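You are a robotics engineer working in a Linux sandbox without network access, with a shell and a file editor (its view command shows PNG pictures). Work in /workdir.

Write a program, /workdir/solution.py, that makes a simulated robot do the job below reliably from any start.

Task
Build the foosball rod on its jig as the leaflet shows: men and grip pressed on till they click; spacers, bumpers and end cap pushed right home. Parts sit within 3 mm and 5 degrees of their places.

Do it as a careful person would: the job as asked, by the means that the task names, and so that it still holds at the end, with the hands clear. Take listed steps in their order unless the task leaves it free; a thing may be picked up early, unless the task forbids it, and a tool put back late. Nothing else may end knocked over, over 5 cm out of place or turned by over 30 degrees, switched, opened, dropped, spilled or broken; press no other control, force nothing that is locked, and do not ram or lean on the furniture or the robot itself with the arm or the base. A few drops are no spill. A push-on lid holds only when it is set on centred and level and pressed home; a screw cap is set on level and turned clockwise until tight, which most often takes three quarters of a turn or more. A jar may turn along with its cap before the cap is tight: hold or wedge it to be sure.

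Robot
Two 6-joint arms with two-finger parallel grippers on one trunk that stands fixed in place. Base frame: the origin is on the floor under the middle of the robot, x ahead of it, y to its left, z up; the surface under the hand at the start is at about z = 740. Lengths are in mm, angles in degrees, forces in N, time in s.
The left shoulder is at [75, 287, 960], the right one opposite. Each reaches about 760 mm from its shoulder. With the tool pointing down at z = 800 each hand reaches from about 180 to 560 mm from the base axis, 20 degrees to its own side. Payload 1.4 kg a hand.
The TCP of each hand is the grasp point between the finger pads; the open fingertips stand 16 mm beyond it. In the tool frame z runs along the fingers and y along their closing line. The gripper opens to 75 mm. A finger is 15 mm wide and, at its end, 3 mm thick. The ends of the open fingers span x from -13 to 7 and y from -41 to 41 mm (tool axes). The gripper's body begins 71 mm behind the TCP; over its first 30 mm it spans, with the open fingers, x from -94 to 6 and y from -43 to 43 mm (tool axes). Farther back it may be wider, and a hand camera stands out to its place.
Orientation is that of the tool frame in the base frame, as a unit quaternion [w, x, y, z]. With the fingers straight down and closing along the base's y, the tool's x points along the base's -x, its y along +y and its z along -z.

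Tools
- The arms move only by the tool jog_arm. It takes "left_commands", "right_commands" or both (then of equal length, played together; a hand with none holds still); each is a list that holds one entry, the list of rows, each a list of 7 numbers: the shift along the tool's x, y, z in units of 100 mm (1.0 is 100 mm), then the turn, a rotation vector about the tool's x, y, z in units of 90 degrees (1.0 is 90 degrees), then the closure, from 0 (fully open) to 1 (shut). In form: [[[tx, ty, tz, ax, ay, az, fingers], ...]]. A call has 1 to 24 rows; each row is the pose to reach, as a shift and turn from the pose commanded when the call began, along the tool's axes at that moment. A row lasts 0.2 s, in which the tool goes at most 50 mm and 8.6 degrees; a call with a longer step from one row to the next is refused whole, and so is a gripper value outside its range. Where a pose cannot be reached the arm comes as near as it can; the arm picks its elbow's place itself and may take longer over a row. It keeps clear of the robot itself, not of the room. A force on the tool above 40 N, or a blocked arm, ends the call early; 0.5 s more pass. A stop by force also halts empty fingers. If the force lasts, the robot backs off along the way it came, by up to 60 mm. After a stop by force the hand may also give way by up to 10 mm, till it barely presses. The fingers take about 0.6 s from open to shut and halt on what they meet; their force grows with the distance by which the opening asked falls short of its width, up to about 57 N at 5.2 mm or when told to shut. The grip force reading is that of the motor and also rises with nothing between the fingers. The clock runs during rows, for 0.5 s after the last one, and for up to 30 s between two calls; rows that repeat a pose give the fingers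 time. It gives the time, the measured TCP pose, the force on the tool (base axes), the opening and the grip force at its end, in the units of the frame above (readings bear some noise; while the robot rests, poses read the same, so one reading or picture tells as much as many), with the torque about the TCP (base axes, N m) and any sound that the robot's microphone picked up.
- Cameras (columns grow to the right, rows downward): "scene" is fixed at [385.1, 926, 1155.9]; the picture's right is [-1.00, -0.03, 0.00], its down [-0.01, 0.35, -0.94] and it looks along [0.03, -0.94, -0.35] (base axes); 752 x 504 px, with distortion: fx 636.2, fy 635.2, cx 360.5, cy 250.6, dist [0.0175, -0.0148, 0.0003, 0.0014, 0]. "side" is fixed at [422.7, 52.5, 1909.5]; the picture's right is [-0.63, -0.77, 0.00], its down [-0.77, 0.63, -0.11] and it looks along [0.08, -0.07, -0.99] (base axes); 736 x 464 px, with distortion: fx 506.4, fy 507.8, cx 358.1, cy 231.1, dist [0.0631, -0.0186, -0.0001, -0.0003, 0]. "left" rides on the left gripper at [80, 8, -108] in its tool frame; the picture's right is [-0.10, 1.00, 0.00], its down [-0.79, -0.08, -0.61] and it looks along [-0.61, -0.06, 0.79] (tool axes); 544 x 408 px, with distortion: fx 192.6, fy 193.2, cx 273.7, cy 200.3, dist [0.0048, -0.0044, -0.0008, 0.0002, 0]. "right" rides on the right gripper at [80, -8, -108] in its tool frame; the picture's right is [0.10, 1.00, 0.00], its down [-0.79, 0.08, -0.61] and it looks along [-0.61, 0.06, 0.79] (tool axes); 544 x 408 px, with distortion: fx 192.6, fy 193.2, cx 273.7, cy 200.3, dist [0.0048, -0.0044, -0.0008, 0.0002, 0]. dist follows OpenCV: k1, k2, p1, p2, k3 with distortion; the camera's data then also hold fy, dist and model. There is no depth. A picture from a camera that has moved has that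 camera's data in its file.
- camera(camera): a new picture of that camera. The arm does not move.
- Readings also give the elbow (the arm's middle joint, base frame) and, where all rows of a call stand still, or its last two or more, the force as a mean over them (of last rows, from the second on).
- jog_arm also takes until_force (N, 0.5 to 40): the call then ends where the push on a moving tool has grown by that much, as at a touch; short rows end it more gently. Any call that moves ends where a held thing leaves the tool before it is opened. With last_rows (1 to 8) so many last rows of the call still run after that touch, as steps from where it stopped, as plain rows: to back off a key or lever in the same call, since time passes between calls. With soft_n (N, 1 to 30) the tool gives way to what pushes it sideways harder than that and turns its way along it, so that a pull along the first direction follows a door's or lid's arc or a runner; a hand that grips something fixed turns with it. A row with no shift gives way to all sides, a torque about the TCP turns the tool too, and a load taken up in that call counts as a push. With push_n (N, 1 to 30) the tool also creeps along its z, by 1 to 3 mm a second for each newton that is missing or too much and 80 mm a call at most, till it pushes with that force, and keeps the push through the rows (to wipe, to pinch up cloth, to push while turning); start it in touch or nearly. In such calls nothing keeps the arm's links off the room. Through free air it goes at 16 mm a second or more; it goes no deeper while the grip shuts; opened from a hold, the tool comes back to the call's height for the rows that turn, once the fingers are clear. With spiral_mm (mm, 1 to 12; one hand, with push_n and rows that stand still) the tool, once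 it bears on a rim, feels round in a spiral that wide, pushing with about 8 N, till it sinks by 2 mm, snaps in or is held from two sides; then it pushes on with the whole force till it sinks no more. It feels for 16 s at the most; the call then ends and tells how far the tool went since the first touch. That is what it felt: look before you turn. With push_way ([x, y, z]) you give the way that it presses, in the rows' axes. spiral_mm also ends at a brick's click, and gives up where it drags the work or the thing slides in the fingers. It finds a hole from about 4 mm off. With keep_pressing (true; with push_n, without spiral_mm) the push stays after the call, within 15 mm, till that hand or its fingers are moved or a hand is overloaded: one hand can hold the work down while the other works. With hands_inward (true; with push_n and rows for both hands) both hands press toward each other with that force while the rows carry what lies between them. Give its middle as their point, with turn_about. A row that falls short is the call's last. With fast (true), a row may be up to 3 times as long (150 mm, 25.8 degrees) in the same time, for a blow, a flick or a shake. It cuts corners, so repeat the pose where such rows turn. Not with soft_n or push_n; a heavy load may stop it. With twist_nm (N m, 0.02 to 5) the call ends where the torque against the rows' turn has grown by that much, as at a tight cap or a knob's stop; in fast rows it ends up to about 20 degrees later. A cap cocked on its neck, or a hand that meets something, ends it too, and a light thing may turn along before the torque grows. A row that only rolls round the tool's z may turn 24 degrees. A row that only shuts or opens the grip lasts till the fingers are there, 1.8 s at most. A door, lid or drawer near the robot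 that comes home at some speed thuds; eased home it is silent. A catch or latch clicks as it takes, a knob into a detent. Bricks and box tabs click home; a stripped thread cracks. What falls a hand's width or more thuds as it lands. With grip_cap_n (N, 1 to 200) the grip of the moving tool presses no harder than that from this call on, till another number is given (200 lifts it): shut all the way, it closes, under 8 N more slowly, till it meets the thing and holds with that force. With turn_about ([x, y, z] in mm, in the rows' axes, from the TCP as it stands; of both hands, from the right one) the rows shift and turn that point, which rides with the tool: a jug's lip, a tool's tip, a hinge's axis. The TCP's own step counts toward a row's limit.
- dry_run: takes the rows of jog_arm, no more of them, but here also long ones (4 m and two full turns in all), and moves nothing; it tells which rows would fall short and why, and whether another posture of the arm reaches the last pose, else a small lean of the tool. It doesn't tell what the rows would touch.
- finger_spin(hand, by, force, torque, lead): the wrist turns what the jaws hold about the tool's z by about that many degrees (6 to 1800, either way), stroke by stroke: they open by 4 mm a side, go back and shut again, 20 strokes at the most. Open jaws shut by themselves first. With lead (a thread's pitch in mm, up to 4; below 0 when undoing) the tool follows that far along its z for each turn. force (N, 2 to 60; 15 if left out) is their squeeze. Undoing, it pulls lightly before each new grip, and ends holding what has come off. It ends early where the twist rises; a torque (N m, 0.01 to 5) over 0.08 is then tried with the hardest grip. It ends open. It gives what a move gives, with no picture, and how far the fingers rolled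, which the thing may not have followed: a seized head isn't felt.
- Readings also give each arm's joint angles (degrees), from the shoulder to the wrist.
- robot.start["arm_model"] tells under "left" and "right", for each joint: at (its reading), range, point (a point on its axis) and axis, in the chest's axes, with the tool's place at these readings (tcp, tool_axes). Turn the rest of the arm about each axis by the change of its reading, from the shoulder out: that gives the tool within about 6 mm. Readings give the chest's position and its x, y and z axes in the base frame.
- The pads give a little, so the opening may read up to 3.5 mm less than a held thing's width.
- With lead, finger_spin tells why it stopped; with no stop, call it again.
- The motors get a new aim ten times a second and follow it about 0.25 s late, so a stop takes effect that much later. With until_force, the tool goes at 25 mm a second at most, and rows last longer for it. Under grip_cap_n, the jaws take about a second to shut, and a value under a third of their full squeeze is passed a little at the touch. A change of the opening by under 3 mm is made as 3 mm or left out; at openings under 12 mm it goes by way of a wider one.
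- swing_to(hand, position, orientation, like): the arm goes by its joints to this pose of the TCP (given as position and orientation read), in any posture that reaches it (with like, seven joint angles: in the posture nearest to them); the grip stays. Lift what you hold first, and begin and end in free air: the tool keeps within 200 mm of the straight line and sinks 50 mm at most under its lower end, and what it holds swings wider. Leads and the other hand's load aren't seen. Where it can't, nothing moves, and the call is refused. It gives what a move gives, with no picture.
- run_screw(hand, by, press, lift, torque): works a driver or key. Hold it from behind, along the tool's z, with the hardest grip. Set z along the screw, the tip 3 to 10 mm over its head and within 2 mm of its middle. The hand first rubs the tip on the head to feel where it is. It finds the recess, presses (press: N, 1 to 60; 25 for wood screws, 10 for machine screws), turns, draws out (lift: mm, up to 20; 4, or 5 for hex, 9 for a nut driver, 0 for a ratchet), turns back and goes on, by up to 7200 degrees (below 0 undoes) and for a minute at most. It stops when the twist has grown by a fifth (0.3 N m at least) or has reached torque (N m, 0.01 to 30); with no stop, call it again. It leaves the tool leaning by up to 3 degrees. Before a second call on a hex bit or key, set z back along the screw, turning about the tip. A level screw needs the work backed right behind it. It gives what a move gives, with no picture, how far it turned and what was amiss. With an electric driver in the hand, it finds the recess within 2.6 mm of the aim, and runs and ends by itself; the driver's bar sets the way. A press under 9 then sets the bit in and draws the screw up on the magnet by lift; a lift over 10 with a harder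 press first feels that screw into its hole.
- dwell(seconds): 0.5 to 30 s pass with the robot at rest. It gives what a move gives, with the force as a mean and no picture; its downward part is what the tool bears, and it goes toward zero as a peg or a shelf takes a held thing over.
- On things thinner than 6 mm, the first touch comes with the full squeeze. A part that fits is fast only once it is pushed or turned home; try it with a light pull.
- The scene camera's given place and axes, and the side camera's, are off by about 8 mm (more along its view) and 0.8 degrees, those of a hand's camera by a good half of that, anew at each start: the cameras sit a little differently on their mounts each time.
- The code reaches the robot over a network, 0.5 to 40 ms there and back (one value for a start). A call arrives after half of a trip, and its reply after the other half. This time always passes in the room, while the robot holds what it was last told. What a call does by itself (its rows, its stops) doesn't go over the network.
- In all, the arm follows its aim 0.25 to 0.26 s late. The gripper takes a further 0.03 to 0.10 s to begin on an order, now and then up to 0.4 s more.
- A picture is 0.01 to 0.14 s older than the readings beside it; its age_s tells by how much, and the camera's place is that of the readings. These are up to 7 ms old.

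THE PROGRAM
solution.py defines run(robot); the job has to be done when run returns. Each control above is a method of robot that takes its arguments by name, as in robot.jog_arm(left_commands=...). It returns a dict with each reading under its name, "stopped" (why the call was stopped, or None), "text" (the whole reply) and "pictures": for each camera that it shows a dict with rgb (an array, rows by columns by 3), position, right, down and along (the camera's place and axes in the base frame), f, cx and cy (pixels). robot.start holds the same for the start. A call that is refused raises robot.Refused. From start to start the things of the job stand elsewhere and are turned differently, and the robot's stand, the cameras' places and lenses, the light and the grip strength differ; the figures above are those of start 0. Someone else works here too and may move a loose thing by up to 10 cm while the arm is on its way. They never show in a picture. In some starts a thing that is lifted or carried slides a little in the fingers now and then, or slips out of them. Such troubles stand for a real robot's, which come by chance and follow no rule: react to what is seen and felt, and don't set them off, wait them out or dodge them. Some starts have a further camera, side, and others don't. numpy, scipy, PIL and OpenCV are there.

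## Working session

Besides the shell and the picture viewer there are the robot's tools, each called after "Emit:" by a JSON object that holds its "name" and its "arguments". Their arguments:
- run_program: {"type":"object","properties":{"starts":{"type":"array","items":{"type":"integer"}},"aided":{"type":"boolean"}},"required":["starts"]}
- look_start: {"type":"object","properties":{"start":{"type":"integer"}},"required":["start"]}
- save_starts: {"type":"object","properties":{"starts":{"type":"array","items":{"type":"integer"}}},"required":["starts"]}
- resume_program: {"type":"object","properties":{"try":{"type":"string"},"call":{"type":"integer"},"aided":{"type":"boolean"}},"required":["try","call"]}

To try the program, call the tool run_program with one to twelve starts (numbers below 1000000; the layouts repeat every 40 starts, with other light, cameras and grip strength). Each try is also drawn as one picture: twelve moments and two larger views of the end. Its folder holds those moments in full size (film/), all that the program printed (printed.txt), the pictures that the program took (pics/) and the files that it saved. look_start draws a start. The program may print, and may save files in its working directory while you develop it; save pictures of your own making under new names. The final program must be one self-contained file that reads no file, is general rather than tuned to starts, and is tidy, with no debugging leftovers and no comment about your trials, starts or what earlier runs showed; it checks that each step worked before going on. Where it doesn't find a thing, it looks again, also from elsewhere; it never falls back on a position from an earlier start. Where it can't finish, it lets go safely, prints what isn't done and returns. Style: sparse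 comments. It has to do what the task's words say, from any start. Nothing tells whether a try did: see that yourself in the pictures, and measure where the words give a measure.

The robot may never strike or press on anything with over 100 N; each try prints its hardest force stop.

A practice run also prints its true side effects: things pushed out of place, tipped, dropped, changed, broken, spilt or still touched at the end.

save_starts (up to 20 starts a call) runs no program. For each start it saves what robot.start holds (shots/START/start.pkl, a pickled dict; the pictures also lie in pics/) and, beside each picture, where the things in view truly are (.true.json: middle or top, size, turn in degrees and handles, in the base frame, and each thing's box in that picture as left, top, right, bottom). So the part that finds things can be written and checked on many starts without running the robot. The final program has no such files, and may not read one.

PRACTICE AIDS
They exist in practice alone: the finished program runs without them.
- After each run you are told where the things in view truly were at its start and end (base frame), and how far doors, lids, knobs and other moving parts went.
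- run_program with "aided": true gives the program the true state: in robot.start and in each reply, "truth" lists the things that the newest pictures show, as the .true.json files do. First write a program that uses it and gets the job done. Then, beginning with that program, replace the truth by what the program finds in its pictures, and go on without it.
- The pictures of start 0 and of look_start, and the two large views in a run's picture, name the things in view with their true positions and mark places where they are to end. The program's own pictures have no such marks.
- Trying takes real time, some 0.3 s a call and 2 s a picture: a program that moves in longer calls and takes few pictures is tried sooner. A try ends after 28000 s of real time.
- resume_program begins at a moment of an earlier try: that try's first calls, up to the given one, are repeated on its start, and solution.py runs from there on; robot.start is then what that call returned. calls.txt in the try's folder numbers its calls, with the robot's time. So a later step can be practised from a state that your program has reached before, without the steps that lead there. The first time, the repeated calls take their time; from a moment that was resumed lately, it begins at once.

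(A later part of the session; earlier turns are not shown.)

```bash
cd /workdir; cat src/g_job.py
```

```text
# ---------------------------------------------------------------- seeing, moving and handling

SLIP = spread((3, 0.5, 4), (1, 10, 1))
NAMES = {"plain": "plain shell", "striped": "striped shell", "spacer": "spacer", "bumper": "bumper", "cap": "end cap", "grip": "grip"}
SQUEEZE = {"spacer": 30, "bumper": 12, "cap": 12, "grip": 25}


class Cell:
    """The two arms, what is known of the things, and the skills that all steps share."""

    def __init__(self, robot):
        self.robot, self.arms = robot, [Arm(robot, name) for name in SIDE]
        self.things, self.rod = [], Thing("rod", ROD_REST)
        self.setbacks, self.checked, self.rng = 0, False, np.random.default_rng(0)

    @property
    def laden(self):
        """Whether the rod's shape stands for the men and all else on it, as it does while they are out of place."""
        return self.rod.shape is not ROD

    def loose(self, kind=None):
        return [t for t in self.things if not t.fitted and kind in (None, t.kind)]

    def bodies(self, but=()):
        things, held = self.loose() if self.laden else self.things, [arm.held for arm in self.arms]
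        return [(JIG, np.eye(4)), *(t.body for t in [self.rod, *things] if t not in but and t not in held)]

    def relief(self, *but):
        return Relief(self.bodies(but))

    def picks(self, arm, thing):
        """The cost of each grasp on the thing, shuffled a little after setbacks so that others get a turn."""
        G = GRASPS[thing.kind]
        whim = self.rng.random(len(G.costs)) * 0.25 * min(self.setbacks, 4)
        return access(arm, thing.pose @ G.tools, self.relief(thing), G.openings) + G.costs + whim

    # -------- seeing

    def held_shape(self, arm):
        thing = arm.held
        if thing.kind in TUBES and thing.shape.material[0] == BLACK and abs(arm.taken[1, 2]) < 0.7:
            return tube_shape(*TUBES[thing.kind], squash=min(1, arm.width / 2 / thing.shape.radius))
        return thing.shape

    def check_hold(self, arm, view, wide):
        """Sees how the held thing sits: near where it was taken, or else within the wide prior."""
        thing, shape, jig = arm.held, self.held_shape(arm), [(JIG, inv(arm.tool))]
        narrow = spread((0.5, 0.2, 1.3), (0.3, 2, 0.3)) if thing.kind in TUBES else spread((1.2, 0.5, 1.2), (1, 3, 1))
        view.pose, view.hand = arm.mount, hand_bodies(np.eye(4), arm.width)

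        def trial(M, cov, doubt, seek=True, share=1):
            fit = Fit([view], [(shape, M)], PIVOT, cov * share, jig, most=500, seek=seek)
            return fit.score - doubt * (1 + share * fit.surprise ** 2 / 5), fit, M

        trials = [trial(arm.taken, narrow, 0, False), trial(arm.in_hand, narrow, 0.02, False), trial(arm.taken, narrow, 0.03)]
        if wide is not None or max(t[0] for t in trials) < 0.3:
            trials += [trial(arm.in_hand, SLIP if wide is None else wide, 0.09, share=share) for share in (0.25, 1)]
        _, fit, M = max(trials, key=lambda t: t[0])
        print(f"    in hand {[t[1] for t in trials].index(fit)} {fit.score:.2f} {fit.count} {fit.x.round(1)}", *(f"{t[1].score:.2f}" for t in trials))  #D
        thing.score = fit.score
        if fit.score > 0.3:
            arm.in_hand = fit.move @ M
            if fit is not trials[0][1] or fit.surprise > 2.5:
                arm.taken = arm.in_hand

    def look(self, arm, wide=None):
        """Takes a picture, and from it how the held thing sits and where the hand is."""
        view = arm.view()
        if arm.held and arm.held is not self.rod:
            self.still_held(arm)
            self.check_hold(arm, view, wide)
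        loose = self.loose() + [self.rod] * (self.rod.pose is not ROD_REST and not self.rod.fitted)
        fit = arm.locate(view, arm.q, arm.width, self.bodies(loose), [t.body for t in loose if t is not arm.held])
        print(f"    look {arm.name} {fit.score:.2f} {fit.count} {fit.x.round(1)} sd {np.sqrt(np.diag(fit.cov))[:3].round(2)}")  #D
        if arm.held and arm.held is not self.rod:
            arm.held.pose = arm.tool @ arm.in_hand
        return view

    def backwardness(self, arm, view):
        """How much better the held cap or grip suits the view with its chamfered, closed end leading."""
        shape, M = self.held_shape(arm), arm.held.pose
        ahead, back = (Fit([view], [(shape, P)], place(M), spread(1, 2), most=500).score for P in (M, M @ rx(180)))
        print(f"    backward {back - ahead:.2f}")  #D
        return back - ahead

    def still_held(self, arm):
        if arm.held and arm.width < 0.6 * arm.span:
            thing, arm.held = arm.held, None
            self.lose(thing, "slipped out of the hand")

    def lose(self, thing, why):
        self.things.remove(thing)
        raise Trouble(f"the {NAMES[thing.kind]} {why}")

    def refind(self, thing, view, slack):
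        fit = best_fit([view], [thing.body], thing.middle, slack, self.bodies([thing]))
        print(f"    refind {fit.score:.2f} {fit.count} {fit.x.round(1)}")  #D
        if fit.score < 0.24:
            self.lose(thing, "isn't where it was expected")
        thing.pose = fit.move @ thing.pose
        if thing.kind in TUBES and thing.pose[2, 3] < 38:
            thing.pose = at_rest(thing.kind, thing.pose)

    def survey(self):
        """Finds the jig, how each arm errs, and the loose parts."""
        jig = find_jig(View(self.robot.start["pictures"]["scene"]))[0]
        print("jig", place(jig).round())  #D
        views = []
        for arm in self.arms:
            arm.base = inv(jig)
            arm.stay()
        for arm in self.arms:
            shots = []
            for y, opening in ((110, 75), (290, 30), (440, 55)):
                self.travel(arm, viewpoint(arm, np.array([-105, y * arm.s, 0]), 320, self.relief()), opening)
                shots.append((arm.view(), arm.q, arm.width))
                arm.find_fingers(shots[-1][0], arm.width)
            print("mount", gap(arm.mount, arm.told_mount).round(1))  #D
            for shot in shots + shots[:1]:
                fit = arm.locate(*shot, self.bodies(), [])
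                print(f"    survey {arm.name} {fit.score:.2f} {fit.count} {fit.x.round(1)}")  #D
            views += [shot[0] for shot in shots]
            arm.stay()
        self.list_parts(views)

    def missing(self):
        kinds = ["plain", "striped"] * 5 + ["spacer", "bumper"] * 2 + ["cap", "grip"]
        for thing in self.things:
            if thing.kind in kinds:
                kinds.remove(thing.kind)
        return kinds

    def views_of(self, arm, point, distance, yaws=(0, -30, 30)):
        """A picture of that place, or none if the camera can't get there."""
        M = viewpoint(arm, np.array(point, float), distance, self.relief(), yaws)
        if M is None:
            return []
        self.travel(arm, M, 75)
        return [self.look(arm)]

    def list_parts(self, views, lenient=False):
        """Keeps the things that the views show in their places and finds the rest, the doubtful ones from near by."""
        for thing in self.loose() if self.rod.fitted or self.laden else self.things[:]:
            best = best_views(views, carry(thing.pose, thing.shape.hull))
            fit = Fit(best, [thing.body], thing.middle, spread(1, 1), self.bodies([thing]), most=200, seek=False)
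            if fit.score < 0.35:
                print(f"   gone {thing.kind} {place(thing.pose).round()} {fit.score:.2f}")  #D
                self.things.remove(thing)
        for arm in self.arms if self.rod.fitted else []:
            kind = next((kind for kind in ("spacer", "bumper", ENDS[arm.name]) if not self.is_on(kind, arm)), None)
            if kind in self.missing():
                near = [view for y in (300, 420) for view in self.views_of(arm, (0, y * arm.s, AXIS), 170)]
                self.things += filter(None, [find_threaded(kind, arm.s, near, self.bodies())])
        doubtful = [t for t in self.add_missing(views, lenient) if t.kind in TUBES or t.score < 0.53 or not t.flat]
        spots = np.array([t.middle for t in doubtful])
        while len(spots):
            near = norm(spots - spots[0], axis=1) < 105
            point, spots = spots[near].mean(0), spots[~near]
            for yaw in (-80, 0, 80):
                views += self.views_of(self.arms[int(point[1] < 0)], point, 190, np.array([1, 0.6]) * yaw * np.sign(point[1]))
        if doubtful:
            self.things = [t for t in self.things if t not in doubtful]
            self.add_missing(views, lenient)
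        print("missing", self.missing())  #D

    def add_missing(self, views, lenient):
        count = len(self.things)
        self.things += find_shells(self.missing(), views, self.bodies())
        self.things += find_tubes(self.missing(), views, self.bodies(), lenient)
        return self.things[count:]

    def is_on(self, kind, arm):
        return any(t.kind == kind and t.fitted and t.threaded(arm.s) for t in self.things)

    def take_stock(self):
        """Looks over the loose parts anew, and from more places while some are missing."""
        views = []
        for k, (x, distance, ys) in enumerate([(-105, 320, (110, 290, 440)), (20, 260, (80, 260, 430)), (-150, 220, (70, 230, 390, 520))]):
            for arm, y in itertools.product(self.arms, ys):
                views += self.views_of(arm, (x, y * arm.s, 0), distance)
            self.list_parts(views, lenient=k == 2)
            if not self.missing():
                return

    # -------- moving

    def park(self, arm):
        home = arm.base @ pose([270, 390 * arm.s, 960], DOWN)
        if norm(place(home) - place(arm.goal)) > 30:
            arm.trim = np.zeros(6)
            arm.follow(route(arm, home, self.relief()))

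    def travel(self, arm, M, opening=None):
        for other in self.arms:
            if other is not arm and arm.s * (M[1, 3] - other.goal[1, 3]) < 330:
                self.park(other)
        path = route(arm, M, self.relief())
        if opening is not None:
            arm.opening = opening
        arm.trim = np.zeros(6)
        if arm.follow(path)["stopped"]:
            self.still_held(arm)
            raise Trouble("the hand was stopped on its way")
        print("    travel", gap(arm.tool, M).round(1))  #D
        # A miss in free air tells how far the robot's commanded pose has strayed from the one kept here.
        share = 1 if norm(gap(arm.tool, M) * [1, 1, 1, 3, 3, 3]) > 9 else 0.3
        arm.aim = links(joints(arm.aim, arm.s)[0] + (arm.q - arm.asked) * share, arm.s)[-1]

    def take(self, arm, thing, grasp, opening):
        """Comes down on the thing, watching it, and shuts the jaws."""
        slack = spread((3, 3, 1), 6) if thing.kind in TUBES else spread((3, 3, 0.7), (1, 1, 3)) if thing.flat else spread((3, 3, 2), 3)
        if thing.kind in TUBES and thing.threaded(arm.s):
            slack = spread((0.3, 3, 0.3), 0.3)
        tool = thing.pose @ grasp
        up = upward(tool)
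        self.travel(arm, shifted(tool @ pose([0, 0, -25]), up * 35), opening)
        self.refind(thing, self.look(arm), slack)
        arm.slide(shifted(thing.pose @ grasp, up * 18), 20)
        self.refind(thing, self.look(arm), slack / 2)
        tool = thing.pose @ grasp
        settle({arm: shifted(tool, up * 18)}, (1.2, 1.2, 4), 2)
        arm.slide(tool, 6)
        settle({arm: tool}, (1.5, 2, 1.5), 2)
        arm.shut(SQUEEZE.get(thing.kind, 200))
        print("    gripped", arm.width, 0, gap(arm.tool, tool).round(1))  #D
        if arm.width < 6:
            self.lose(thing, "wasn't between the jaws")
        arm.held, arm.trim, M = thing, np.zeros(6), inv(arm.tool) @ thing.pose
        if thing.kind in ("spacer", "bumper") and arm.width < 2 * thing.shape.half + 1:
            M = pose(place(M), rx(90))
        arm.in_hand = arm.taken = as_gripped(thing.kind, M)

    def pick(self, arm, thing, grasp, opening):
        self.take(arm, thing, grasp, opening)
        arm.slide(shifted(arm.goal, EZ * 30))
        if thing.kind in TUBES:
            self.look(arm, spread((2, 1, 2), (2, 6, 2)))
            return
        skew = angle(np.abs(grasp[1:3, 1]).max(), abs(grasp[0, 1]))
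        self.look(arm, spread((2 + skew / 10, 1 + skew / 20, 2), (2, 6, 2 + skew * 0.4)))
        if thing.score < 0.3:
            arm.slide(shifted(arm.goal, -EZ * 30), 6)
            self.lose(self.let_go(arm), "can't be made out in the hand")

    def let_go(self, arm, force=None):
        """Opens the jaws, at rest or leaning on with a slight force, and draws the hand away."""
        thing = arm.held
        thing.pose = arm.tool @ arm.in_hand
        if force is None:
            arm.stay()
        arm.follow([arm.goal] * 2, ORIGIN if force is None else force)
        wide = 2 * thing.shape.radius if thing.kind in TUBES and abs(arm.in_hand[1, 2]) < 0.7 else arm.width
        arm.grip(wide + 9)
        arm.held, up = None, upward(arm.goal)
        arm.follow([*arm.way(shifted(arm.goal, up * 22), 7)[:-1], *[shifted(arm.goal @ pose([0, 0, -15]), up * 35)] * 2])
        return thing

    def put_down(self, arm, spot):
        self.travel(arm, shifted(spot @ inv(arm.in_hand), EZ * 20))
        self.look(arm, SLIP)
        if arm.held.kind in TUBES:
            settle({arm: shifted(spot @ inv(arm.in_hand), EZ * 12)}, (1.5, 1.5, 4), 2)
        arm.slide(shifted(spot @ inv(arm.in_hand), -EZ * 4), 6)
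        thing, slack = self.let_go(arm), spread((3, 3, 1.5), (3, 3, 4))
        if thing.kind not in TUBES:
            thing.pose, slack = laid_flat(thing.kind, thing.pose), spread((4, 4, 0.7), (1, 1, 5))
        aslant = thing.kind not in TUBES and spot[2, 2] < cos(10)
        for view in self.views_of(arm, thing.middle, 200) if aslant else [self.look(arm)]:
            self.refind(thing, view, slack * (1 + 3 * aslant))
```

```bash
cd /workdir; sed -n 1,330p src/h_steps.py
```

```text
# ---------------------------------------------------------------- the steps

SEATS = pose(np.c_[0 * NESTS, NESTS, 0 * NESTS + AXIS])
ROD_SEAT = pose([0, 0, AXIS])
ROLLS = np.arange(-10, 66, 5.0)
PUSH = {"spacer": 6, "bumper": 14, "cap": 17, "grip": 30}
FLEX = 0.47  # mm a newton by which the readings run ahead of a tool that pushes


class Job(Cell):

    # -------- laying a thing where it can be taken better

    def shell_spots(self, thing):
        """Free places on the table, with the shell level or else aslant, and the cost of fitting it from each."""
        G, middle = GRASPS[thing.kind], MIDDLES[thing.kind]
        relief = Relief([*self.bodies([thing]), (ROD, ROD_SEAT)])
        x, y, yaw = grid((-150, -135, -120, -80), np.arange(-440, 441, 20), (0, -20, 20, -45, 45, -75, 75)).T
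        spots = pose(np.c_[x, y, 0 * x + 7 - middle[2]], rz(yaw))
        feet = carry(spots, np.r_[thing.shape.hull[::3], thing.shape.middles])
        free = (relief.clearance(feet * [1, 1, 0], 8) > -0.5) & (feet[..., 0].min(1) > TABLE_EDGE + 18)
        spots, yaw, tools = spots[free], yaw[free], G.tools[G.final & (G.openings > 40)]
        seats = SEATS[self.free_seats(thing.kind) or [2]]
        onward = np.min([(access(a, spots[:, None] @ tools, relief, 44) + access(a, seats[:, None] @ tools, BARE, 38).min(0)).min(1)
                         for a in self.arms], 0)
        cost = np.minimum(onward, 6) + np.abs(yaw) / 200 + norm(place(spots) - place(thing.pose), axis=1) / 2000
        best = np.argsort(cost)[:200]
        options = [(spots[best], cost[best])]
        for roll, pitch in ((0, 0), (45, 0), (-45, 0), *((0, s * a) for a in (12, 25, 40, 55, 70) for s in (1, -1))):
            M = spots[best[::2]] @ twist(np.r_[ORIGIN, roll, pitch, 0], [HEAD if pitch > 0 else FOOT, 0, middle[2]])
            lift = 4 - carry(M, thing.shape.hull)[..., 2].min(1)
            options.append((shifted(M, np.outer(lift, EZ)), cost[best[::2]] + 2 + abs(roll + pitch) / 30))
        return [np.concatenate(column) for column in zip(*options)]

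    def tube_spots(self, thing, in_hand, s):
        """Ways to stand the tube in a free cradle, or to lay it on the table, on that side."""
        relief, shape = self.relief(thing), thing.shape
        yaw, lean = grid((-90, 0, 90), np.arange(-40, 53, 15 if abs(in_hand[1, 2]) > 0.7 else 2)).T
        R = rz(yaw) @ ry(-lean) @ DOWN @ pose(R=in_hand)
        slope = np.degrees(np.arcsin(np.abs(R[:, 2, 2]).clip(0, 1)))
        askew = np.minimum(slope, 90 - slope)
        rests = -carry(R, shape.hull)[..., 2].min(1)
        heights = np.maximum(rests, 1 - carry(R @ inv(in_hand), finger_points(40))[..., 2].min(1))
        # Laid on its side, it may roll.
        costs = 1 + 0.5 * (slope < 45) + askew / 8 + (heights - rests) / 3
        options = []
        for x, y in grid((-165, -135), np.arange(-60, 320, 40) * s):
            if relief.clearance(np.array([[x, y, 0]]), int(shape.half) + 30) > -0.5:
                options += [(shifted(R[k], [x, y, heights[k]]), costs[k] - y * s / 1000) for k in np.flatnonzero((askew < 2) | (lean % 10 == 0))]
        for x, y, z in [CRADLES[kind] for kind in (("spacer", "bumper") if shape.bore else (thing.kind,))]:
            if relief.clearance(np.array([[x, y * s, 18]]), 18) > -0.5:
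                options += [(shifted(M, [x, y * s, z]), 0) for M in R[(slope < 2) & (np.abs(R[:, 1, 2]) > 0.9)]]
        return np.array([M for M, _ in options]).reshape(-1, 4, 4), np.array([cost for _, cost in options])

    def best_spot(self, arm, thing, in_hand, s, relief, spots=None):
        """Where to put the thing, held like that, and the cost."""
        spots, cost = self.tube_spots(thing, in_hand, s) if thing.kind in TUBES else spots or self.shell_spots(thing)
        if not len(spots):
            return None, np.inf
        cost = cost + access(arm, spots @ inv(in_hand), relief, 40)
        return spots[cost.argmin()], cost.min()

    def restage(self, thing, s=1):
        G, relief, options = GRASPS[thing.kind], self.relief(thing), []
        spots = None if thing.kind in TUBES else self.shell_spots(thing)
        for arm in self.arms:
            picks = self.picks(arm, thing)
            for k in np.argsort(picks)[:min(80, np.isfinite(picks).sum())]:
                if all(picks[k] < cost - 0.5 for cost, _, _ in options):
                    in_hand = as_gripped(thing.kind, inv(G.tools[k]))
                    options.append((picks[k] + self.best_spot(arm, thing, in_hand, s, relief, spots)[1], arm, k))
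        cost, arm, k = min(options, key=lambda o: o[0], default=(np.inf, None, None))
        if not np.isfinite(cost):
            return self.shove(thing)
        print(f"restage {thing.kind} at {place(thing.pose).round()} {arm.name} grasp {k} cost {cost:.1f}")  #D
        self.pick(arm, thing, G.tools[k], G.openings[k])
        self.set_aside(arm, s)

    def shoves(self, thing):
        """Ways to push the thing over the table, best first: cost, point, direction and length."""
        G, relief, floor, options = GRASPS[thing.kind], self.relief(thing), self.relief(thing, self.rod), []
        edges = carry(thing.pose, thing.shape.points) - thing.middle
        for heading, aside, length in itertools.product(range(0, 360, 30), (0, -25, 25), (25, 50, 75)):
            way, across = rz(heading)[:3, :2].T
            met = edges[np.abs(edges @ across - aside) < 3] @ way
            if not len(met):
                continue
            point = thing.middle * [1, 1, 0] + way * met.min() + across * aside
            poses = pushed(thing.pose, thing.middle, point, way, length)
            swept = carry(poses, thing.shape.hull)
            if floor.clearance(swept, 0).min() > -2 and swept[-1, :, 0].min() > TABLE_EDGE + 25 and np.abs(swept[-1, :, 1]).max() < 585:
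                cost = min((access(arm, poses[-1] @ G.tools, relief, G.openings) + G.costs).min() for arm in self.arms)
                rolling = norm(np.cross(way, thing.pose[:3, 2])) * (thing.kind in TUBES and abs(thing.pose[2, 2]) < 0.7)
                options.append((min(cost, 9 + way[0]) + length / 80 + 2 * rolling, point, way, length))
        return sorted(options, key=lambda o: o[0])

    def shove(self, thing):
        """Pushes a thing that the jaws can't get at, with the shut fingertips, toward where they can."""
        around, relief = self.relief(), self.relief(thing)
        lean, yaw, roll = grid(np.arange(0, 64, 6), np.arange(-90, 91, 15), np.arange(0, 360, 45)).T
        tips = rz(yaw) @ ry(-lean) @ DOWN @ rz(roll) @ pose([-0.4, 0, -16])
        tips = shifted(tips, np.outer(thing.middle[2] / 2 - 2 - carry(tips, finger_points(0))[..., 2].min(1), EZ))
        for _, point, way, length in self.shoves(thing):
            options = []
            for arm, room in itertools.product(self.arms, (7, 15, 25)):
                starts, ends = shifted(tips, point - way * room), shifted(tips, point + way * length)
                costs = access(arm, starts, around, 0) + lean / 60 + room / 20
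                for k in np.argsort(costs)[:min(8, np.isfinite(costs).sum())]:
                    turns = norm(gap(tips, tips[k])[:, 3:], axis=1)
                    onward = access(arm, ends[turns < 25], relief, 0) + turns[turns < 25] / 40
                    options.append((costs[k] + onward.min(), arm, starts[k], ends[turns < 25][onward.argmin()]))
            cost, arm, start, end = min(options, key=lambda o: o[0], default=[np.inf] * 4)
            if cost < 6:
                break
        else:
            self.lose(thing, "lies where it can't be taken")
        print(f"shove {thing.kind} at {place(thing.pose).round()} {point.round()} {way.round(1)} {length} {arm.name} {gap(end, start).round()} {cost:.1f}")  #D
        if "plan" in dir(self): return self.plan(thing, pushed(thing.pose, thing.middle, point, way, length)[-1])  #D
        self.travel(arm, shifted(start, EZ * 30), 0)
        self.look(arm)
        settle({arm: start}, 1.5, 3)
        arm.slide(end, 4)
        arm.stay()
        arm.slide(shifted(arm.goal, EZ * 35 - way * 10), 8)
        self.things.remove(thing)
        self.setbacks += 1
        self.take_stock()

    def set_aside(self, arm, s):
        spot, cost = self.best_spot(arm, arm.held, arm.in_hand, s, self.relief(arm.held))
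        if not np.isfinite(cost):
            raise Trouble(f"there is no place to put the {NAMES[arm.held.kind]}")
        print("    stage at", place(spot), rotvec(spot).round(), cost)  #D
        self.put_down(arm, spot)

    # -------- shells

    def free_seats(self, kind):
        taken = [t.pose[1, 3] for t in self.things if t.kind == kind and t.fitted]
        return [j for j, y in enumerate(NESTS) if all(abs(y - other) > 50 for other in taken)]

    def fit_shell(self, kind):
        """Fits the shell that costs least, or else lays one where it can be taken for fitting."""
        G, free, shells = GRASPS[kind], self.free_seats(kind), self.loose(kind)
        if not shells:
            raise Trouble(f"a {NAMES[kind]} wasn't found")
        picks = {(t, arm): self.picks(arm, t) for t in shells for arm in self.arms}
        fits = {arm: np.where(G.final, access(arm, SEATS[free][:, None] @ G.tools, BARE, 38), np.inf) for arm in self.arms}
        table = np.array([np.min([(picks[t, arm] + fits[arm]).min(1) for arm in self.arms], 0) for t in shells])
        rows, columns = linear_sum_assignment(np.minimum(table, 4))
        i, j = min(zip(rows, columns), key=lambda pair: table[pair])
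        if table[i, j] >= 4:
            return self.restage(min(shells, key=lambda t: min(picks[t, arm].min() for arm in self.arms)))
        thing = shells[i]
        arm = min(self.arms, key=lambda a: (picks[thing, a] + fits[a][j]).min())
        k = (picks[thing, arm] + fits[arm][j]).argmin()
        print(f"{kind} at {place(thing.pose)[:2].round()} {angle(*thing.pose[:2, 0]):.0f} {arm.name} grasp {k} -> {free[j]}")  #D
        self.pick(arm, thing, G.tools[k], G.openings[k])
        self.seat_shell(arm, SEATS[free[j]])

    def seat_shell(self, arm, seat):
        thing, plain = arm.held, arm.held.kind == "plain"
        self.travel(arm, shifted(seat @ inv(arm.in_hand), EZ * 22))
        self.look(arm, SLIP)
        out, across, bias = arm.outward, np.cross(EZ, arm.outward), 0.0
        for attempt in range(4):
            if not np.isfinite(access(arm, (seat @ inv(arm.in_hand))[None], BARE, 38)[0]):
                raise Trouble(f"the {NAMES[thing.kind]} sits badly in the hand")
            # A soft arm that bears down creeps outward, so the shell starts short of its place and is swept over it.
            start = shifted(seat, across * bias - out * (1.5 + 0.7 * attempt))
            self.hover(arm, shifted(start, EZ * (7 if plain else 9)))
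            tool, t = start @ inv(arm.in_hand), np.arange(18)
            way = arm.way(tool, 2.5)
            wobble = np.outer(sin(t * 72) * np.minimum(t, 17 - t).clip(0, 2) * (1 + 0.2 * attempt), across)
            sweep = shifted(tool, np.outer(np.minimum(t / 15, 1) * (4.5 + attempt), out))
            arm.follow([*way, *sweep], np.outer(np.r_[np.zeros(len(way)), np.full(18, 1.5)], -EZ),
                       np.r_[np.zeros((len(way), 6)), arm.inch(wobble)])
            self.look(arm)
            miss = gap(thing.pose, seat)
            print("    down", miss.round(1), arm.force.round(1))  #D
            if in_nest(miss, 0) if plain else miss[2] < 2.6 + 0.5 * attempt and self.snap(arm):
                break
            bias = np.clip(bias - 0.6 * miss[:3] @ across, -3, 3)
        else:
            raise Trouble(f"the {NAMES[thing.kind]} doesn't go home")
        self.let_go(arm)
        thing.fitted, thing.pose = not plain, seat
        view = self.look(arm)
        if plain:
            self.refind(thing, view, spread(1.5, 2))
            miss = gap(thing.pose, seat)
            print("    left at", miss.round(1))  #D
            if not in_nest(miss, 0.2 * self.setbacks):
                raise Trouble("a plain shell isn't down in its nest")
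            thing.fitted, thing.pose = True, shifted(seat, miss[:3].clip(-0.8, 0.8) * [1, 1, 0])

    def hover(self, arm, goal):
        """Brings the held shell to the goal, by sight."""
        arm.slide(goal @ inv(arm.in_hand), 6)
        for _ in range(3):
            settle({arm: goal @ inv(arm.in_hand)}, (0.7, 0.7, 2.5), 4)
            self.look(arm)
            print("    over", gap(arm.held.pose, goal).round(1))  #D
            if norm(gap(arm.held.pose, goal)[:2]) < 1:
                return

    def snap(self, arm):
        """Presses in harder and harder strokes, partly along the fingers to spare the wrist, till the halves click."""
        way = arm.goal[:3, 2] * [0.5, 0.5, 0] - EZ
        for peak in (19, 25, 31):
            stroke = np.r_[np.arange(2.5, peak, 2.5), [peak] * 4, np.arange(peak - 6, 1, -6), 1, 1]
            reply = arm.follow([arm.goal] * len(stroke), np.outer(stroke, way))
            print("    press", peak, arm.force.round(1))  #D
            self.still_held(arm)
            if clicked(reply) or reply["stopped"]:
                break
        return clicked(reply)

    # -------- the rod

    def rod_grasp(self, arm):
        y, lean, tilt, side = grid(np.r_[180, 330:450:20], np.arange(0, 76, 5), (-30, -15, 0, 15), (1, -1)).T
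        grasps = pose(np.outer(y * arm.s, EY), ry(-lean) @ rz(90 * arm.s * side) @ DOWN @ ry(tilt)) @ pose([0, 0, -3])
        relief = Relief([(JIG, np.eye(4)), *(t.body for t in self.things)])
        cost = sum(access(arm, M @ grasps, relief, 34) for M in (self.rod.pose, ROD_SEAT))
        cost += (lean + np.abs(tilt)) / 60 + 0.4 * (y > 180) + np.where(side < 0, 0.3, 0.6 * (y > 340))
        print("rod grasp", arm.name, [v[cost.argmin()] for v in (y, lean, tilt, side, cost)])  #D
        if not np.isfinite(cost.min()):
            raise Trouble("the rod is out of reach")
        return grasps[cost.argmin()]

    def spot_rod(self, views, slack):
        """Sees where the rod is: across by its edges, along by its pins or men. Returns how far that is from its seat."""
        rod, free = self.rod, 0.6 if self.laden else 0.01
        fit = Fit(views, [rod.body], place(rod.pose), spread((0.6, free, 0.6), (0.12, free, 0.12)) * slack ** 2, self.bodies([rod]))
        for far in (10, 25) if fit.score < 0.27 else ():
            wide = spread((far, far * free, 3), (0.6, 6 * free, far / 5))
            fit = max(fit, Fit(views, [rod.body], place(rod.pose), wide, self.bodies([rod])), key=lambda f: f.score - 0.08 * (f is not fit))
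        rod.pose, rod.score = fit.move @ rod.pose, fit.score
        slide, roll, score = find_pins(views, rod.pose)
        if score > 0.38 and not self.laden:
            rod.pose = rod.pose @ pose(slide * EY, ry(roll * (abs(roll) > 35)))
        print(f"    rod {fit.score:.2f} {fit.count} {fit.x.round(1)} pins {slide} {roll} {score:.2f} at {gap(rod.pose, ROD_SEAT).round(1)}")  #D
        return gap(rod.pose, ROD_SEAT)

    def look_at_rod(self, slack=1.0):
        views = [self.look(arm) for arm in self.arms]
        if self.arms[0].held:
            if min(arm.width for arm in self.arms) < 8:
                raise Trouble("the rod slipped out of a hand")
            poses = [arm.tool @ arm.taken for arm in self.arms]
            ys = [inv(arm.taken)[1, 3] for arm in self.arms]
            a, b = (carry(M, EY * y) for M, y in zip(poses, ys))
            y, x = unit(a - b), unit(np.cross(a - b, poses[0][:3, 2] + poses[1][:3, 2]))
            self.rod.pose = pose((a + b - y * sum(ys)) / 2, np.c_[x, y, np.cross(x, y)])
        miss = self.spot_rod(views, slack)
        for arm in self.arms:
            arm.in_hand = inv(arm.tool) @ self.rod.pose
        return miss

    def holding(self, M):
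        """The poses of both hands that put the rod at M."""
        return {arm: M @ inv(arm.in_hand) for arm in self.arms}

    def bear(self, load):
        for arm in self.arms:
            arm.load = load

    def fit_rod(self):
        for thing in self.loose():
            x, y, _ = carry(thing.pose, thing.shape.hull).T
            if x.min() < 22 and x.max() > -22 and np.abs(y).min() < ROD_END + 70 and not self.laden:
                return self.restage(thing, np.sign(y.mean()))
        grasps = {arm: self.rod_grasp(arm) for arm in self.arms}
        for arm, grasp in grasps.items():
            self.travel(arm, shifted(self.rod.pose @ grasp @ pose([0, 0, -25]), EZ * 25), 34)
        self.look_at_rod(2)
        move({arm: self.rod.pose @ grasp @ pose([0, 0, -22]) for arm, grasp in grasps.items()})
        self.look_at_rod()
        goals = {arm: self.rod.pose @ grasp for arm, grasp in grasps.items()}
        move(goals, 6)
        settle(goals, 1.2, 3)
        grip(self.arms, 0)
        print("    gripped", [(a.width, a.force) for a in self.arms])  #D
        if not all(11 < arm.width < 20 for arm in self.arms):
            raise Trouble("the jaws missed the rod")
        for arm in self.arms:
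            arm.held, arm.span = self.rod, arm.width
            arm.in_hand = arm.taken = inv(arm.tool) @ self.rod.pose
        self.carry_rod(ROD_SEAT)
        for roll in (0, 0) if self.laden else (0, 8, -8, 0, 16, -16):
            if self.seat_rod(ROD_SEAT @ ry(roll)):
                self.release_rod()
                return self.check_seat()
        if not self.laden:
            self.carry_rod(ROD_REST)
            self.lower_rod(ROD_REST)
        raise Trouble("the rod doesn't go home")

    def carry_rod(self, M):
        """Lifts the rod and brings it over M."""
        self.bear(3.5 if self.laden else 2.5)
        here, height = self.rod.pose, max(self.rod.pose[2, 3] + 20, 80 - 15 * self.laden)
        move(self.holding(shifted(here, EZ * (height - here[2, 3]))), 10)
        move(self.holding(shifted(M, EZ * (height - M[2, 3]))), 12)
        self.look_at_rod(3)

    def lower_rod(self, M):
        """Brings the rod to just over M, by sight, and sets it down."""
        over = shifted(M, EZ * 10)
        self.bear(3.5 if self.laden else 2.5)
        move(self.holding(over), 6)
        for _ in range(3):
            settle(self.holding(over), (0.8, 1.2, 2), 3)
            self.look_at_rod()
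            miss = gap(self.rod.pose, over)
            if abs(miss[0]) + 4.2 * abs(miss[5]) < 1.5 and abs(miss[1]) < 2:
                break
        move(self.holding(M), 2.5)
        self.bear(0.8)

    def seat_rod(self, seat):
        """Sets the rod down and draws it to and fro till its pins drop in. Tells whether they then hold it both ways."""
        self.lower_rod(seat)
        goals, t, ends = self.holding(seat), np.arange(24), []
        shake = np.outer(1.5 * sin(t * 75), EX)
        for k in range(5):
            pull = np.outer(np.interp(t, (0, 21), (-0.5 * (k > 0), 1)) * 3.3 * (-1) ** k, EY)
```

```bash
cd /workdir; sed -n 330,630p src/h_steps.py
```

```text
            pull = np.outer(np.interp(t, (0, 21), (-0.5 * (k > 0), 1)) * 3.3 * (-1) ** k, EY)
            play({arm: arm.orders([M] * 24, pull) + arm.inch(shake) for arm, M in goals.items()})
            ends.append(np.mean([arm.tool[1, 3] - M[1, 3] for arm, M in goals.items()]))
            print("    drawn", round(ends[-1], 1), [(gap(a.tool, M)[:3].round(1), a.force) for a, M in goals.items()])  #D
            caught = k > 0 and abs(ends[-1] - ends[-2]) < 12.5 and abs(ends[-1] + ends[-2]) < 18
            if caught:
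                break
        middle = shifted(seat, EY * np.mean(ends[-2:]) * caught)
        play({arm: arm.orders([M] * 6, np.outer(np.linspace(1, 0, 6), pull[-1])) for arm, M in self.holding(middle).items()})
        self.rod.pose = seat
        return caught

    def check_seat(self):
        """Sees from near by whether the rod, with all that is fixed on it, lies in its place."""
        rod = self.rod
        rod.fitted, rod.pose = False, shifted(ROD_SEAT, EZ * 0.5)
        if not self.free_seats("striped"):
            bodies = [(ROD, ROD_SEAT), *(t.body for t in self.things if t.fitted)]
            rod.shape = Shape([(carry(inv(ROD_SEAT) @ M, part), material) for shape, M in bodies
                               for part, material in zip(shape.parts, shape.material)])
        miss = self.spot_rod([view for arm in self.arms for view in self.views_of(arm, (0, 150 * arm.s, AXIS), 170)], 3)
        if rod.score < 0.25 or not rod_is_in(miss, 0 if self.laden else 0.3 * self.setbacks):
            raise Trouble("the rod isn't down in its place")
        rod.fitted, rod.shape, rod.pose = True, ROD, shifted(ROD_SEAT, EY * miss[1].clip(-0.8, 0.8))
        self.checked = len(self.undone()) == 1

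    def release_rod(self):
        for arm in self.arms:
            arm.stay()
            arm.held, arm.load = None, 0
        move({arm: arm.goal for arm in self.arms})
        grip(self.arms, 34)
        move({arm: arm.goal @ pose([0, 0, -35]) for arm in self.arms}, 8)

    # -------- rings, cap and grip

    def threading(self, arm, kind, in_hand, start):
        """The best roll of the hand about the rod for taking a tube, held like that, on from start, and the cost."""
        ys = np.array([start, HOMES[kind] if goes_home(kind, in_hand) else ROD_END - 45])
        tools = on_rod(arm.s, ys[:, None], ROLLS) @ inv(in_hand)
        cost = access(arm, tools, BARE, 36).sum(0) + np.abs(ROLLS) / 60
        cost += np.maximum(min(PUSH[kind], 26) - arm.strength(tools[1], EY), 0) / 4
        return ROLLS[cost.argmin()], cost.min()

    def fit_tube(self, kind, arm):
        """Puts a tube on that arm's end of the rod, or else lays it where it can be taken for that."""
        G, s = GRASPS[kind], arm.s
        thing = min(self.loose(kind), key=lambda t: norm(place(t.pose) - [-100, 400 * s, 0]) - 300 * t.threaded(s), default=None)
        if thing is None:
            raise Trouble(f"a {NAMES[kind]} wasn't found")
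        if thing.threaded(s):
            y = abs(thing.pose[1, 3])
            options = [(*self.threading(arm, kind, inv(G.tools[k]), y), k) for k in range(0, len(G.tools), 96)
                       if G.final[k] and goes_home(kind, inv(G.tools[k]))]
            roll, _, k = min(options, key=lambda o: o[1] + G.costs[o[2]] / 2)
            thing.pose = on_rod(s, y, roll)
            self.take(arm, thing, G.tools[k], G.openings[k])
        else:
            picks = np.where(G.final, self.picks(arm, thing), np.inf)
            start = ROD_END + thing.shape.half + 25
            options = [(*self.threading(arm, kind, as_gripped(kind, inv(G.tools[k])), start), k) for k in np.argsort(picks)[:24]]
            roll, cost, k = min(options, key=lambda o: o[1] + picks[o[2]])
            if cost + picks[k] > 6:
                return self.restage(thing, s)
            print(f"{kind} at {place(thing.pose).round()} {thing.pose[:3, 2].round(2)} {arm.name} grasp {k} cost {cost:.1f}")  #D
            # The rod's end alone doesn't tell its distance, so the hand first sights the jig from there.
            self.travel(arm, shifted(on_rod(s, start - 195, roll), EZ * 55) @ inv(as_gripped(kind, inv(G.tools[k]))), G.openings[k])
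            shot = arm.view(), arm.q, arm.width
            self.pick(arm, thing, G.tools[k], G.openings[k])
            arm.locate(*shot, self.bodies(self.loose()), [])
            roll = self.thread(arm)
        home = goes_home(kind, arm.in_hand)
        done = self.drive(arm, HOMES[kind] if home else ROD_END - 40, home)
        y = max(s * carry(arm.tool, place(arm.in_hand))[1], HOMES[kind])
        if thing.shape.bore and y > ROD_END - 10:
            arm.slide(shifted(arm.goal, s * EY * 45), 6)
            raise Trouble(f"the {NAMES[kind]} sticks on the rod's end")
        self.let_go(arm, -s * EY * 0.6)
        thing.pose = on_rod(s, y, roll)
        self.refind(thing, self.look(arm), spread((0.5, 4, 0.5), 1))
        y = s * thing.pose[1, 3]
        print("    left at", place(thing.pose).round(1), done)  #D
        thing.fitted = done and abs(y - HOMES[kind] + 1) < 3.4 + 0.3 * self.setbacks
        thing.pose = on_rod(s, y, 0)
        self.setbacks += home and not thing.fitted

    def line_up(self, arm, goal):
        """Brings the held tube's mouth to where it is at the goal. Returns the tool's pose for that, and the mouth in the hand."""
        thing, front = arm.held, EZ * arm.held.shape.half
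        for _ in range(3):
            settle({arm: goal @ inv(arm.in_hand)}, (0.7, 1.5, 0.7), 3, carry(arm.in_hand, front))
            self.look(arm)
            miss = carry(thing.pose, front) - carry(goal, front)
            print("    before", miss.round(1), thing.pose[:3, 2].round(2))  #D
            if norm(miss[::2]) < 0.9:
                break
        return goal @ inv(arm.in_hand), carry(arm.in_hand, front)

    def tap(self, arm, touching):
        """Sets the held tube's mouth on the rod's end, as in that pose, and works it on. Returns where it bore if it didn't go."""
        thing, s, t = arm.held, arm.s, np.arange(16)
        tool, mouth = self.line_up(arm, touching @ pose([0, 0, -4]))
        print("    TRUE", place(thing.pose), true_of(arm, thing.kind, place(thing.pose)))  #D
        for stage in range(3):
            landed = (t > 4) | (stage > 0)
            shifts = np.c_[1.5 * sin(t * 72) * landed, 1.5 * sin(t * 96) * landed, np.where(landed, 10, 2 * t + 2)]
            forces = np.interp(16 * stage + t, (10, 15, 31, 47), (0, 2.5, 5.5, 9)).clip(0, PUSH[thing.kind] - 2.5)
            arm.follow([tool] * 16, np.outer(forces, -s * EY), arm.inch(shifts @ touching[:3, :3].T, mouth))
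            self.still_held(arm)
            depth = ROD_END - s * carry(arm.tool, mouth)[1] - FLEX * max(s * arm.force[1], 0)
            print("    enter", forces[-1], round(depth, 1), arm.force, arm.width, true_of(arm, thing.kind, place(thing.pose)))  #D
            if depth > min(thing.shape.half + 5, 13):
                arm.stay()
                return None
            if stage == 0:
                bore = carry(arm.tool, mouth)
                print("    bore", carry(inv(on_rod(s, ROD_END, 0)), bore).round(1), carry(inv(touching), bore).round(1))  #D
        arm.follow([tool, *arm.way(shifted(tool, s * EY * (4 + depth)), 4)], s * EY * depth / 4)
        return bore

    def approach(self, arm):
        """Brings the held tube before the rod's end. Returns the hand's roll and the tube's pose when it touches."""
        thing = arm.held
        roll, cost = self.threading(arm, thing.kind, arm.in_hand, ROD_END + thing.shape.half + 25)
        if abs(arm.in_hand[1, 2]) > 0.7 or not np.isfinite(cost):
            raise Trouble(f"the {NAMES[thing.kind]} sits badly in the hand")
        touching = on_rod(arm.s, ROD_END + thing.shape.half, roll)
        self.travel(arm, touching @ pose([0, 0, -22]) @ inv(arm.in_hand))
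        return roll, touching

    def thread(self, arm):
        """Feels the held tube onto the rod's end, each time where that is now likeliest to be. Returns the hand's roll."""
        thing, planned, doubt = arm.held, None, 0
        spots = grid(np.arange(-7, 7.1, 0.5), np.arange(-4, 4.1, 0.5))
        for _ in range(12):
            if planned is None or norm(gap(arm.in_hand, planned)) > 8:
                (roll, touching), planned = self.approach(arm), arm.in_hand
                hope, drift = 1 / (1 + norm((spots - [0.5, 0]) / [4, 3], axis=1) ** 2) ** 3, np.zeros(2)
            else:
                aim = spots[hope.argmax()]
                print("TAP", aim, drift.round(1))  #D
                bore = self.tap(arm, touching @ pose([*(aim - drift), 0]))
                if bore is None:
                    print("RESULT", carry(inv(touching), carry(arm.tool @ arm.in_hand, EZ * thing.shape.half)).round(1), True)  #D
                    return roll
                bore = carry(inv(touching), bore)[:2]
                hope *= 1 - 0.9 * np.exp(-0.5 * (norm(spots - bore, axis=1) / 1.3) ** 2)
                drift = np.clip(drift + 0.5 * (bore - aim), -3, 3)
            view = self.look(arm, SLIP)
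            doubt += 0 if thing.shape.bore else min(self.backwardness(arm, view) - 0.01, 0.05)
            if doubt > 0.06:
                arm.in_hand = arm.taken = as_gripped(thing.kind, arm.in_hand @ rx(180))
                raise Trouble(f"the {NAMES[thing.kind]} is the wrong way round")
        raise Trouble(f"the {NAMES[thing.kind]} doesn't go on the rod")

    def drive(self, arm, end, firmly):
        """Pushes the held tube along the rod to the end, and firmly against it. Tells whether that went as it should."""
        kind, s, centre = arm.held.kind, arm.s, place(arm.in_hand)
        # The rod guides the tube, so the hand keeps its own line and holds a ring loosely enough to let it right itself.
        line, push, stroke = shifted(arm.tool, -EY * carry(arm.tool, centre)[1]), 0.0, 12
        squeeze = 10 if kind == "spacer" else SQUEEZE[kind]

        def left():
            return s * carry(arm.tool, centre)[1] - end + FLEX * max(s * arm.force[1], 0)

        for _ in range(45):
            # A ring that sticks on the way is cocked, and comes free when it is taken anew.
            before = left()
            most = min(9 if before > 15 and kind != "grip" else PUSH[kind], arm.strength(arm.tool, EY))
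            if before < (-12 if firmly else 5):
                break
            stroke = min(stroke, max(before, 5))
            goal = shifted(line, EY * (carry(arm.tool, centre)[1] - s * stroke))
            way = [*arm.way(goal, 8), *[goal] * (4 if push > 2 and before > 12 else 1)]
            t = np.arange(len(way))[::-1]
            wobble = np.c_[sin(t * 90), 0 * t, sin(t * 120)] * 2 * (push > 2 and before > 12)
            # Leaning down a little keeps the men in their nests.
            reply = arm.follow(way, -push * (s * EY + 0.1 * EZ), arm.inch(wobble, centre), grip_cap_n=max(squeeze, 2.2 * push))
            print("    drive", round(push, 1), round(stroke), round(left(), 1), gap(arm.tool, goal)[[0, 2, 3, 4, 5]].round(1), arm.force, arm.width, true_of(arm, kind, carry(arm.tool, centre)))  #D
            self.still_held(arm)
            if clicked(reply) or reply["stopped"]:
                break
            if before - left() > stroke / 2 and before > 6:
                push, stroke = min(max(s * arm.force[1] - 1, 0), most), min(2 * stroke, 45)
            elif push > most - 0.5:
                break
            elif kind == "grip" and before < 6 and push > most - 7:
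                # Where the wrist can't keep up enough force, it can still give a short jab.
                push = max(most, 22)
            else:
                push, stroke = min(push + 3, most), 8
        goal = shifted(line, EY * (carry(arm.tool, centre)[1] + s * FLEX * max(s * arm.force[1], 0)))
        arm.follow([goal] * 2, -s * EY * 2 * firmly)
        return firmly and (kind != "grip" or clicked(reply))

    # -------- the whole

    def steps(self):
        """The leaflet's steps, each as its name, a test of whether it is done, and a piece of work toward that."""
        def shells(kind):
            return f"the {kind} shells", lambda: not self.free_seats(kind), lambda: self.fit_shell(kind)

        def tube(kind, arm):
            return f"the {arm.name} {NAMES[kind]}", lambda: self.is_on(kind, arm), lambda: self.fit_tube(kind, arm)

        return [shells("plain"), ("the rod", lambda: self.rod.fitted, self.fit_rod), shells("striped"),
                *(tube(kind, arm) for kind in ("spacer", "bumper") for arm in self.arms), *(tube(ENDS[a.name], a) for a in self.arms),
                ("the last check", lambda: self.checked, self.check_seat)]

    def undone(self):
        return [(name, work) for name, done, work in self.steps() if not done()]

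    def back_off(self):
        """After a trouble: puts down what is held and lifts the hands."""
        if self.arms[0].held is self.rod:
            self.release_rod()
        for arm in self.arms:
            arm.stay()
            arm.follow([arm.goal] * 4)
            if arm.held and arm.width < 0.6 * arm.span:
                self.things.remove(arm.held)
                arm.held = None
            if arm.held:
                arm.held.pose = arm.tool @ arm.in_hand
                if arm.held.kind in TUBES and arm.held.threaded(arm.s):
                    self.let_go(arm)
                else:
                    self.set_aside(arm, arm.s)
            else:
                arm.grip(max(arm.opening, 40))
                arm.slide(shifted(arm.goal, upward(arm.goal) * 40))

    def finish(self):
        if self.undone():
            self.back_off()
        for arm in self.arms:
            self.park(arm)

    def build(self):
        self.survey()
        self.work()

    def work(self):
        upset, best = bool(self.missing()), 0
        for _ in range(80):
            if not self.undone():
                return
            checkpoint(self)  #D
            try:
                if upset:
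                    self.back_off()
                    if self.setbacks > 1 and self.rod.fitted and not self.free_seats("striped"):
                        self.check_seat()
                    self.take_stock()
                    upset = False
                self.undone()[0][1]()
            except (Trouble, self.robot.Refused) as trouble:
                print(f"Trouble with {self.undone()[0][0]}: {trouble}.")
                upset, self.setbacks = True, self.setbacks + 1
            count = sum(t.fitted for t in [self.rod, *self.things])
            if count > best:
                best, self.setbacks = count, 0
            if self.setbacks > 6:
                return


def clicked(reply):
    return any(line.startswith("heard") and ("snap" in line or "click" in line) for line in reply["text"].splitlines())


def in_nest(miss, slack):
    return norm(miss[:2]) < 4 and -2.5 < miss[2] < 1.6 + slack and norm(miss[3:5]) < 3.5 + slack and abs(miss[5]) < 4


def rod_is_in(miss, slack):
    x, y, z, tilt, roll, yaw = miss
    return max(abs(x) - 2.5, abs(y) - 3, z + 4.2 * abs(tilt) - 2.3, 4.2 * abs(yaw) - 2.5) < slack and abs(roll) < 10


def goes_home(kind, in_hand):
    """Whether the hand, holding the tube like that, stays clear of the rod and the men all the way."""
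    return not SHAPES[kind].bore or -6 < angle(*in_hand[::2, 2]) < 26


def run(robot):
    job = Job(robot)
    for part in (job.build, job.finish):
        try:
            part()
        except (Trouble, robot.Refused) as trouble:
            print(f"Stopped: {trouble}.")
    checkpoint(job)  #D
    if job.undone():
        print("Not done:", ", ".join(name for name, _ in job.undone()))
```

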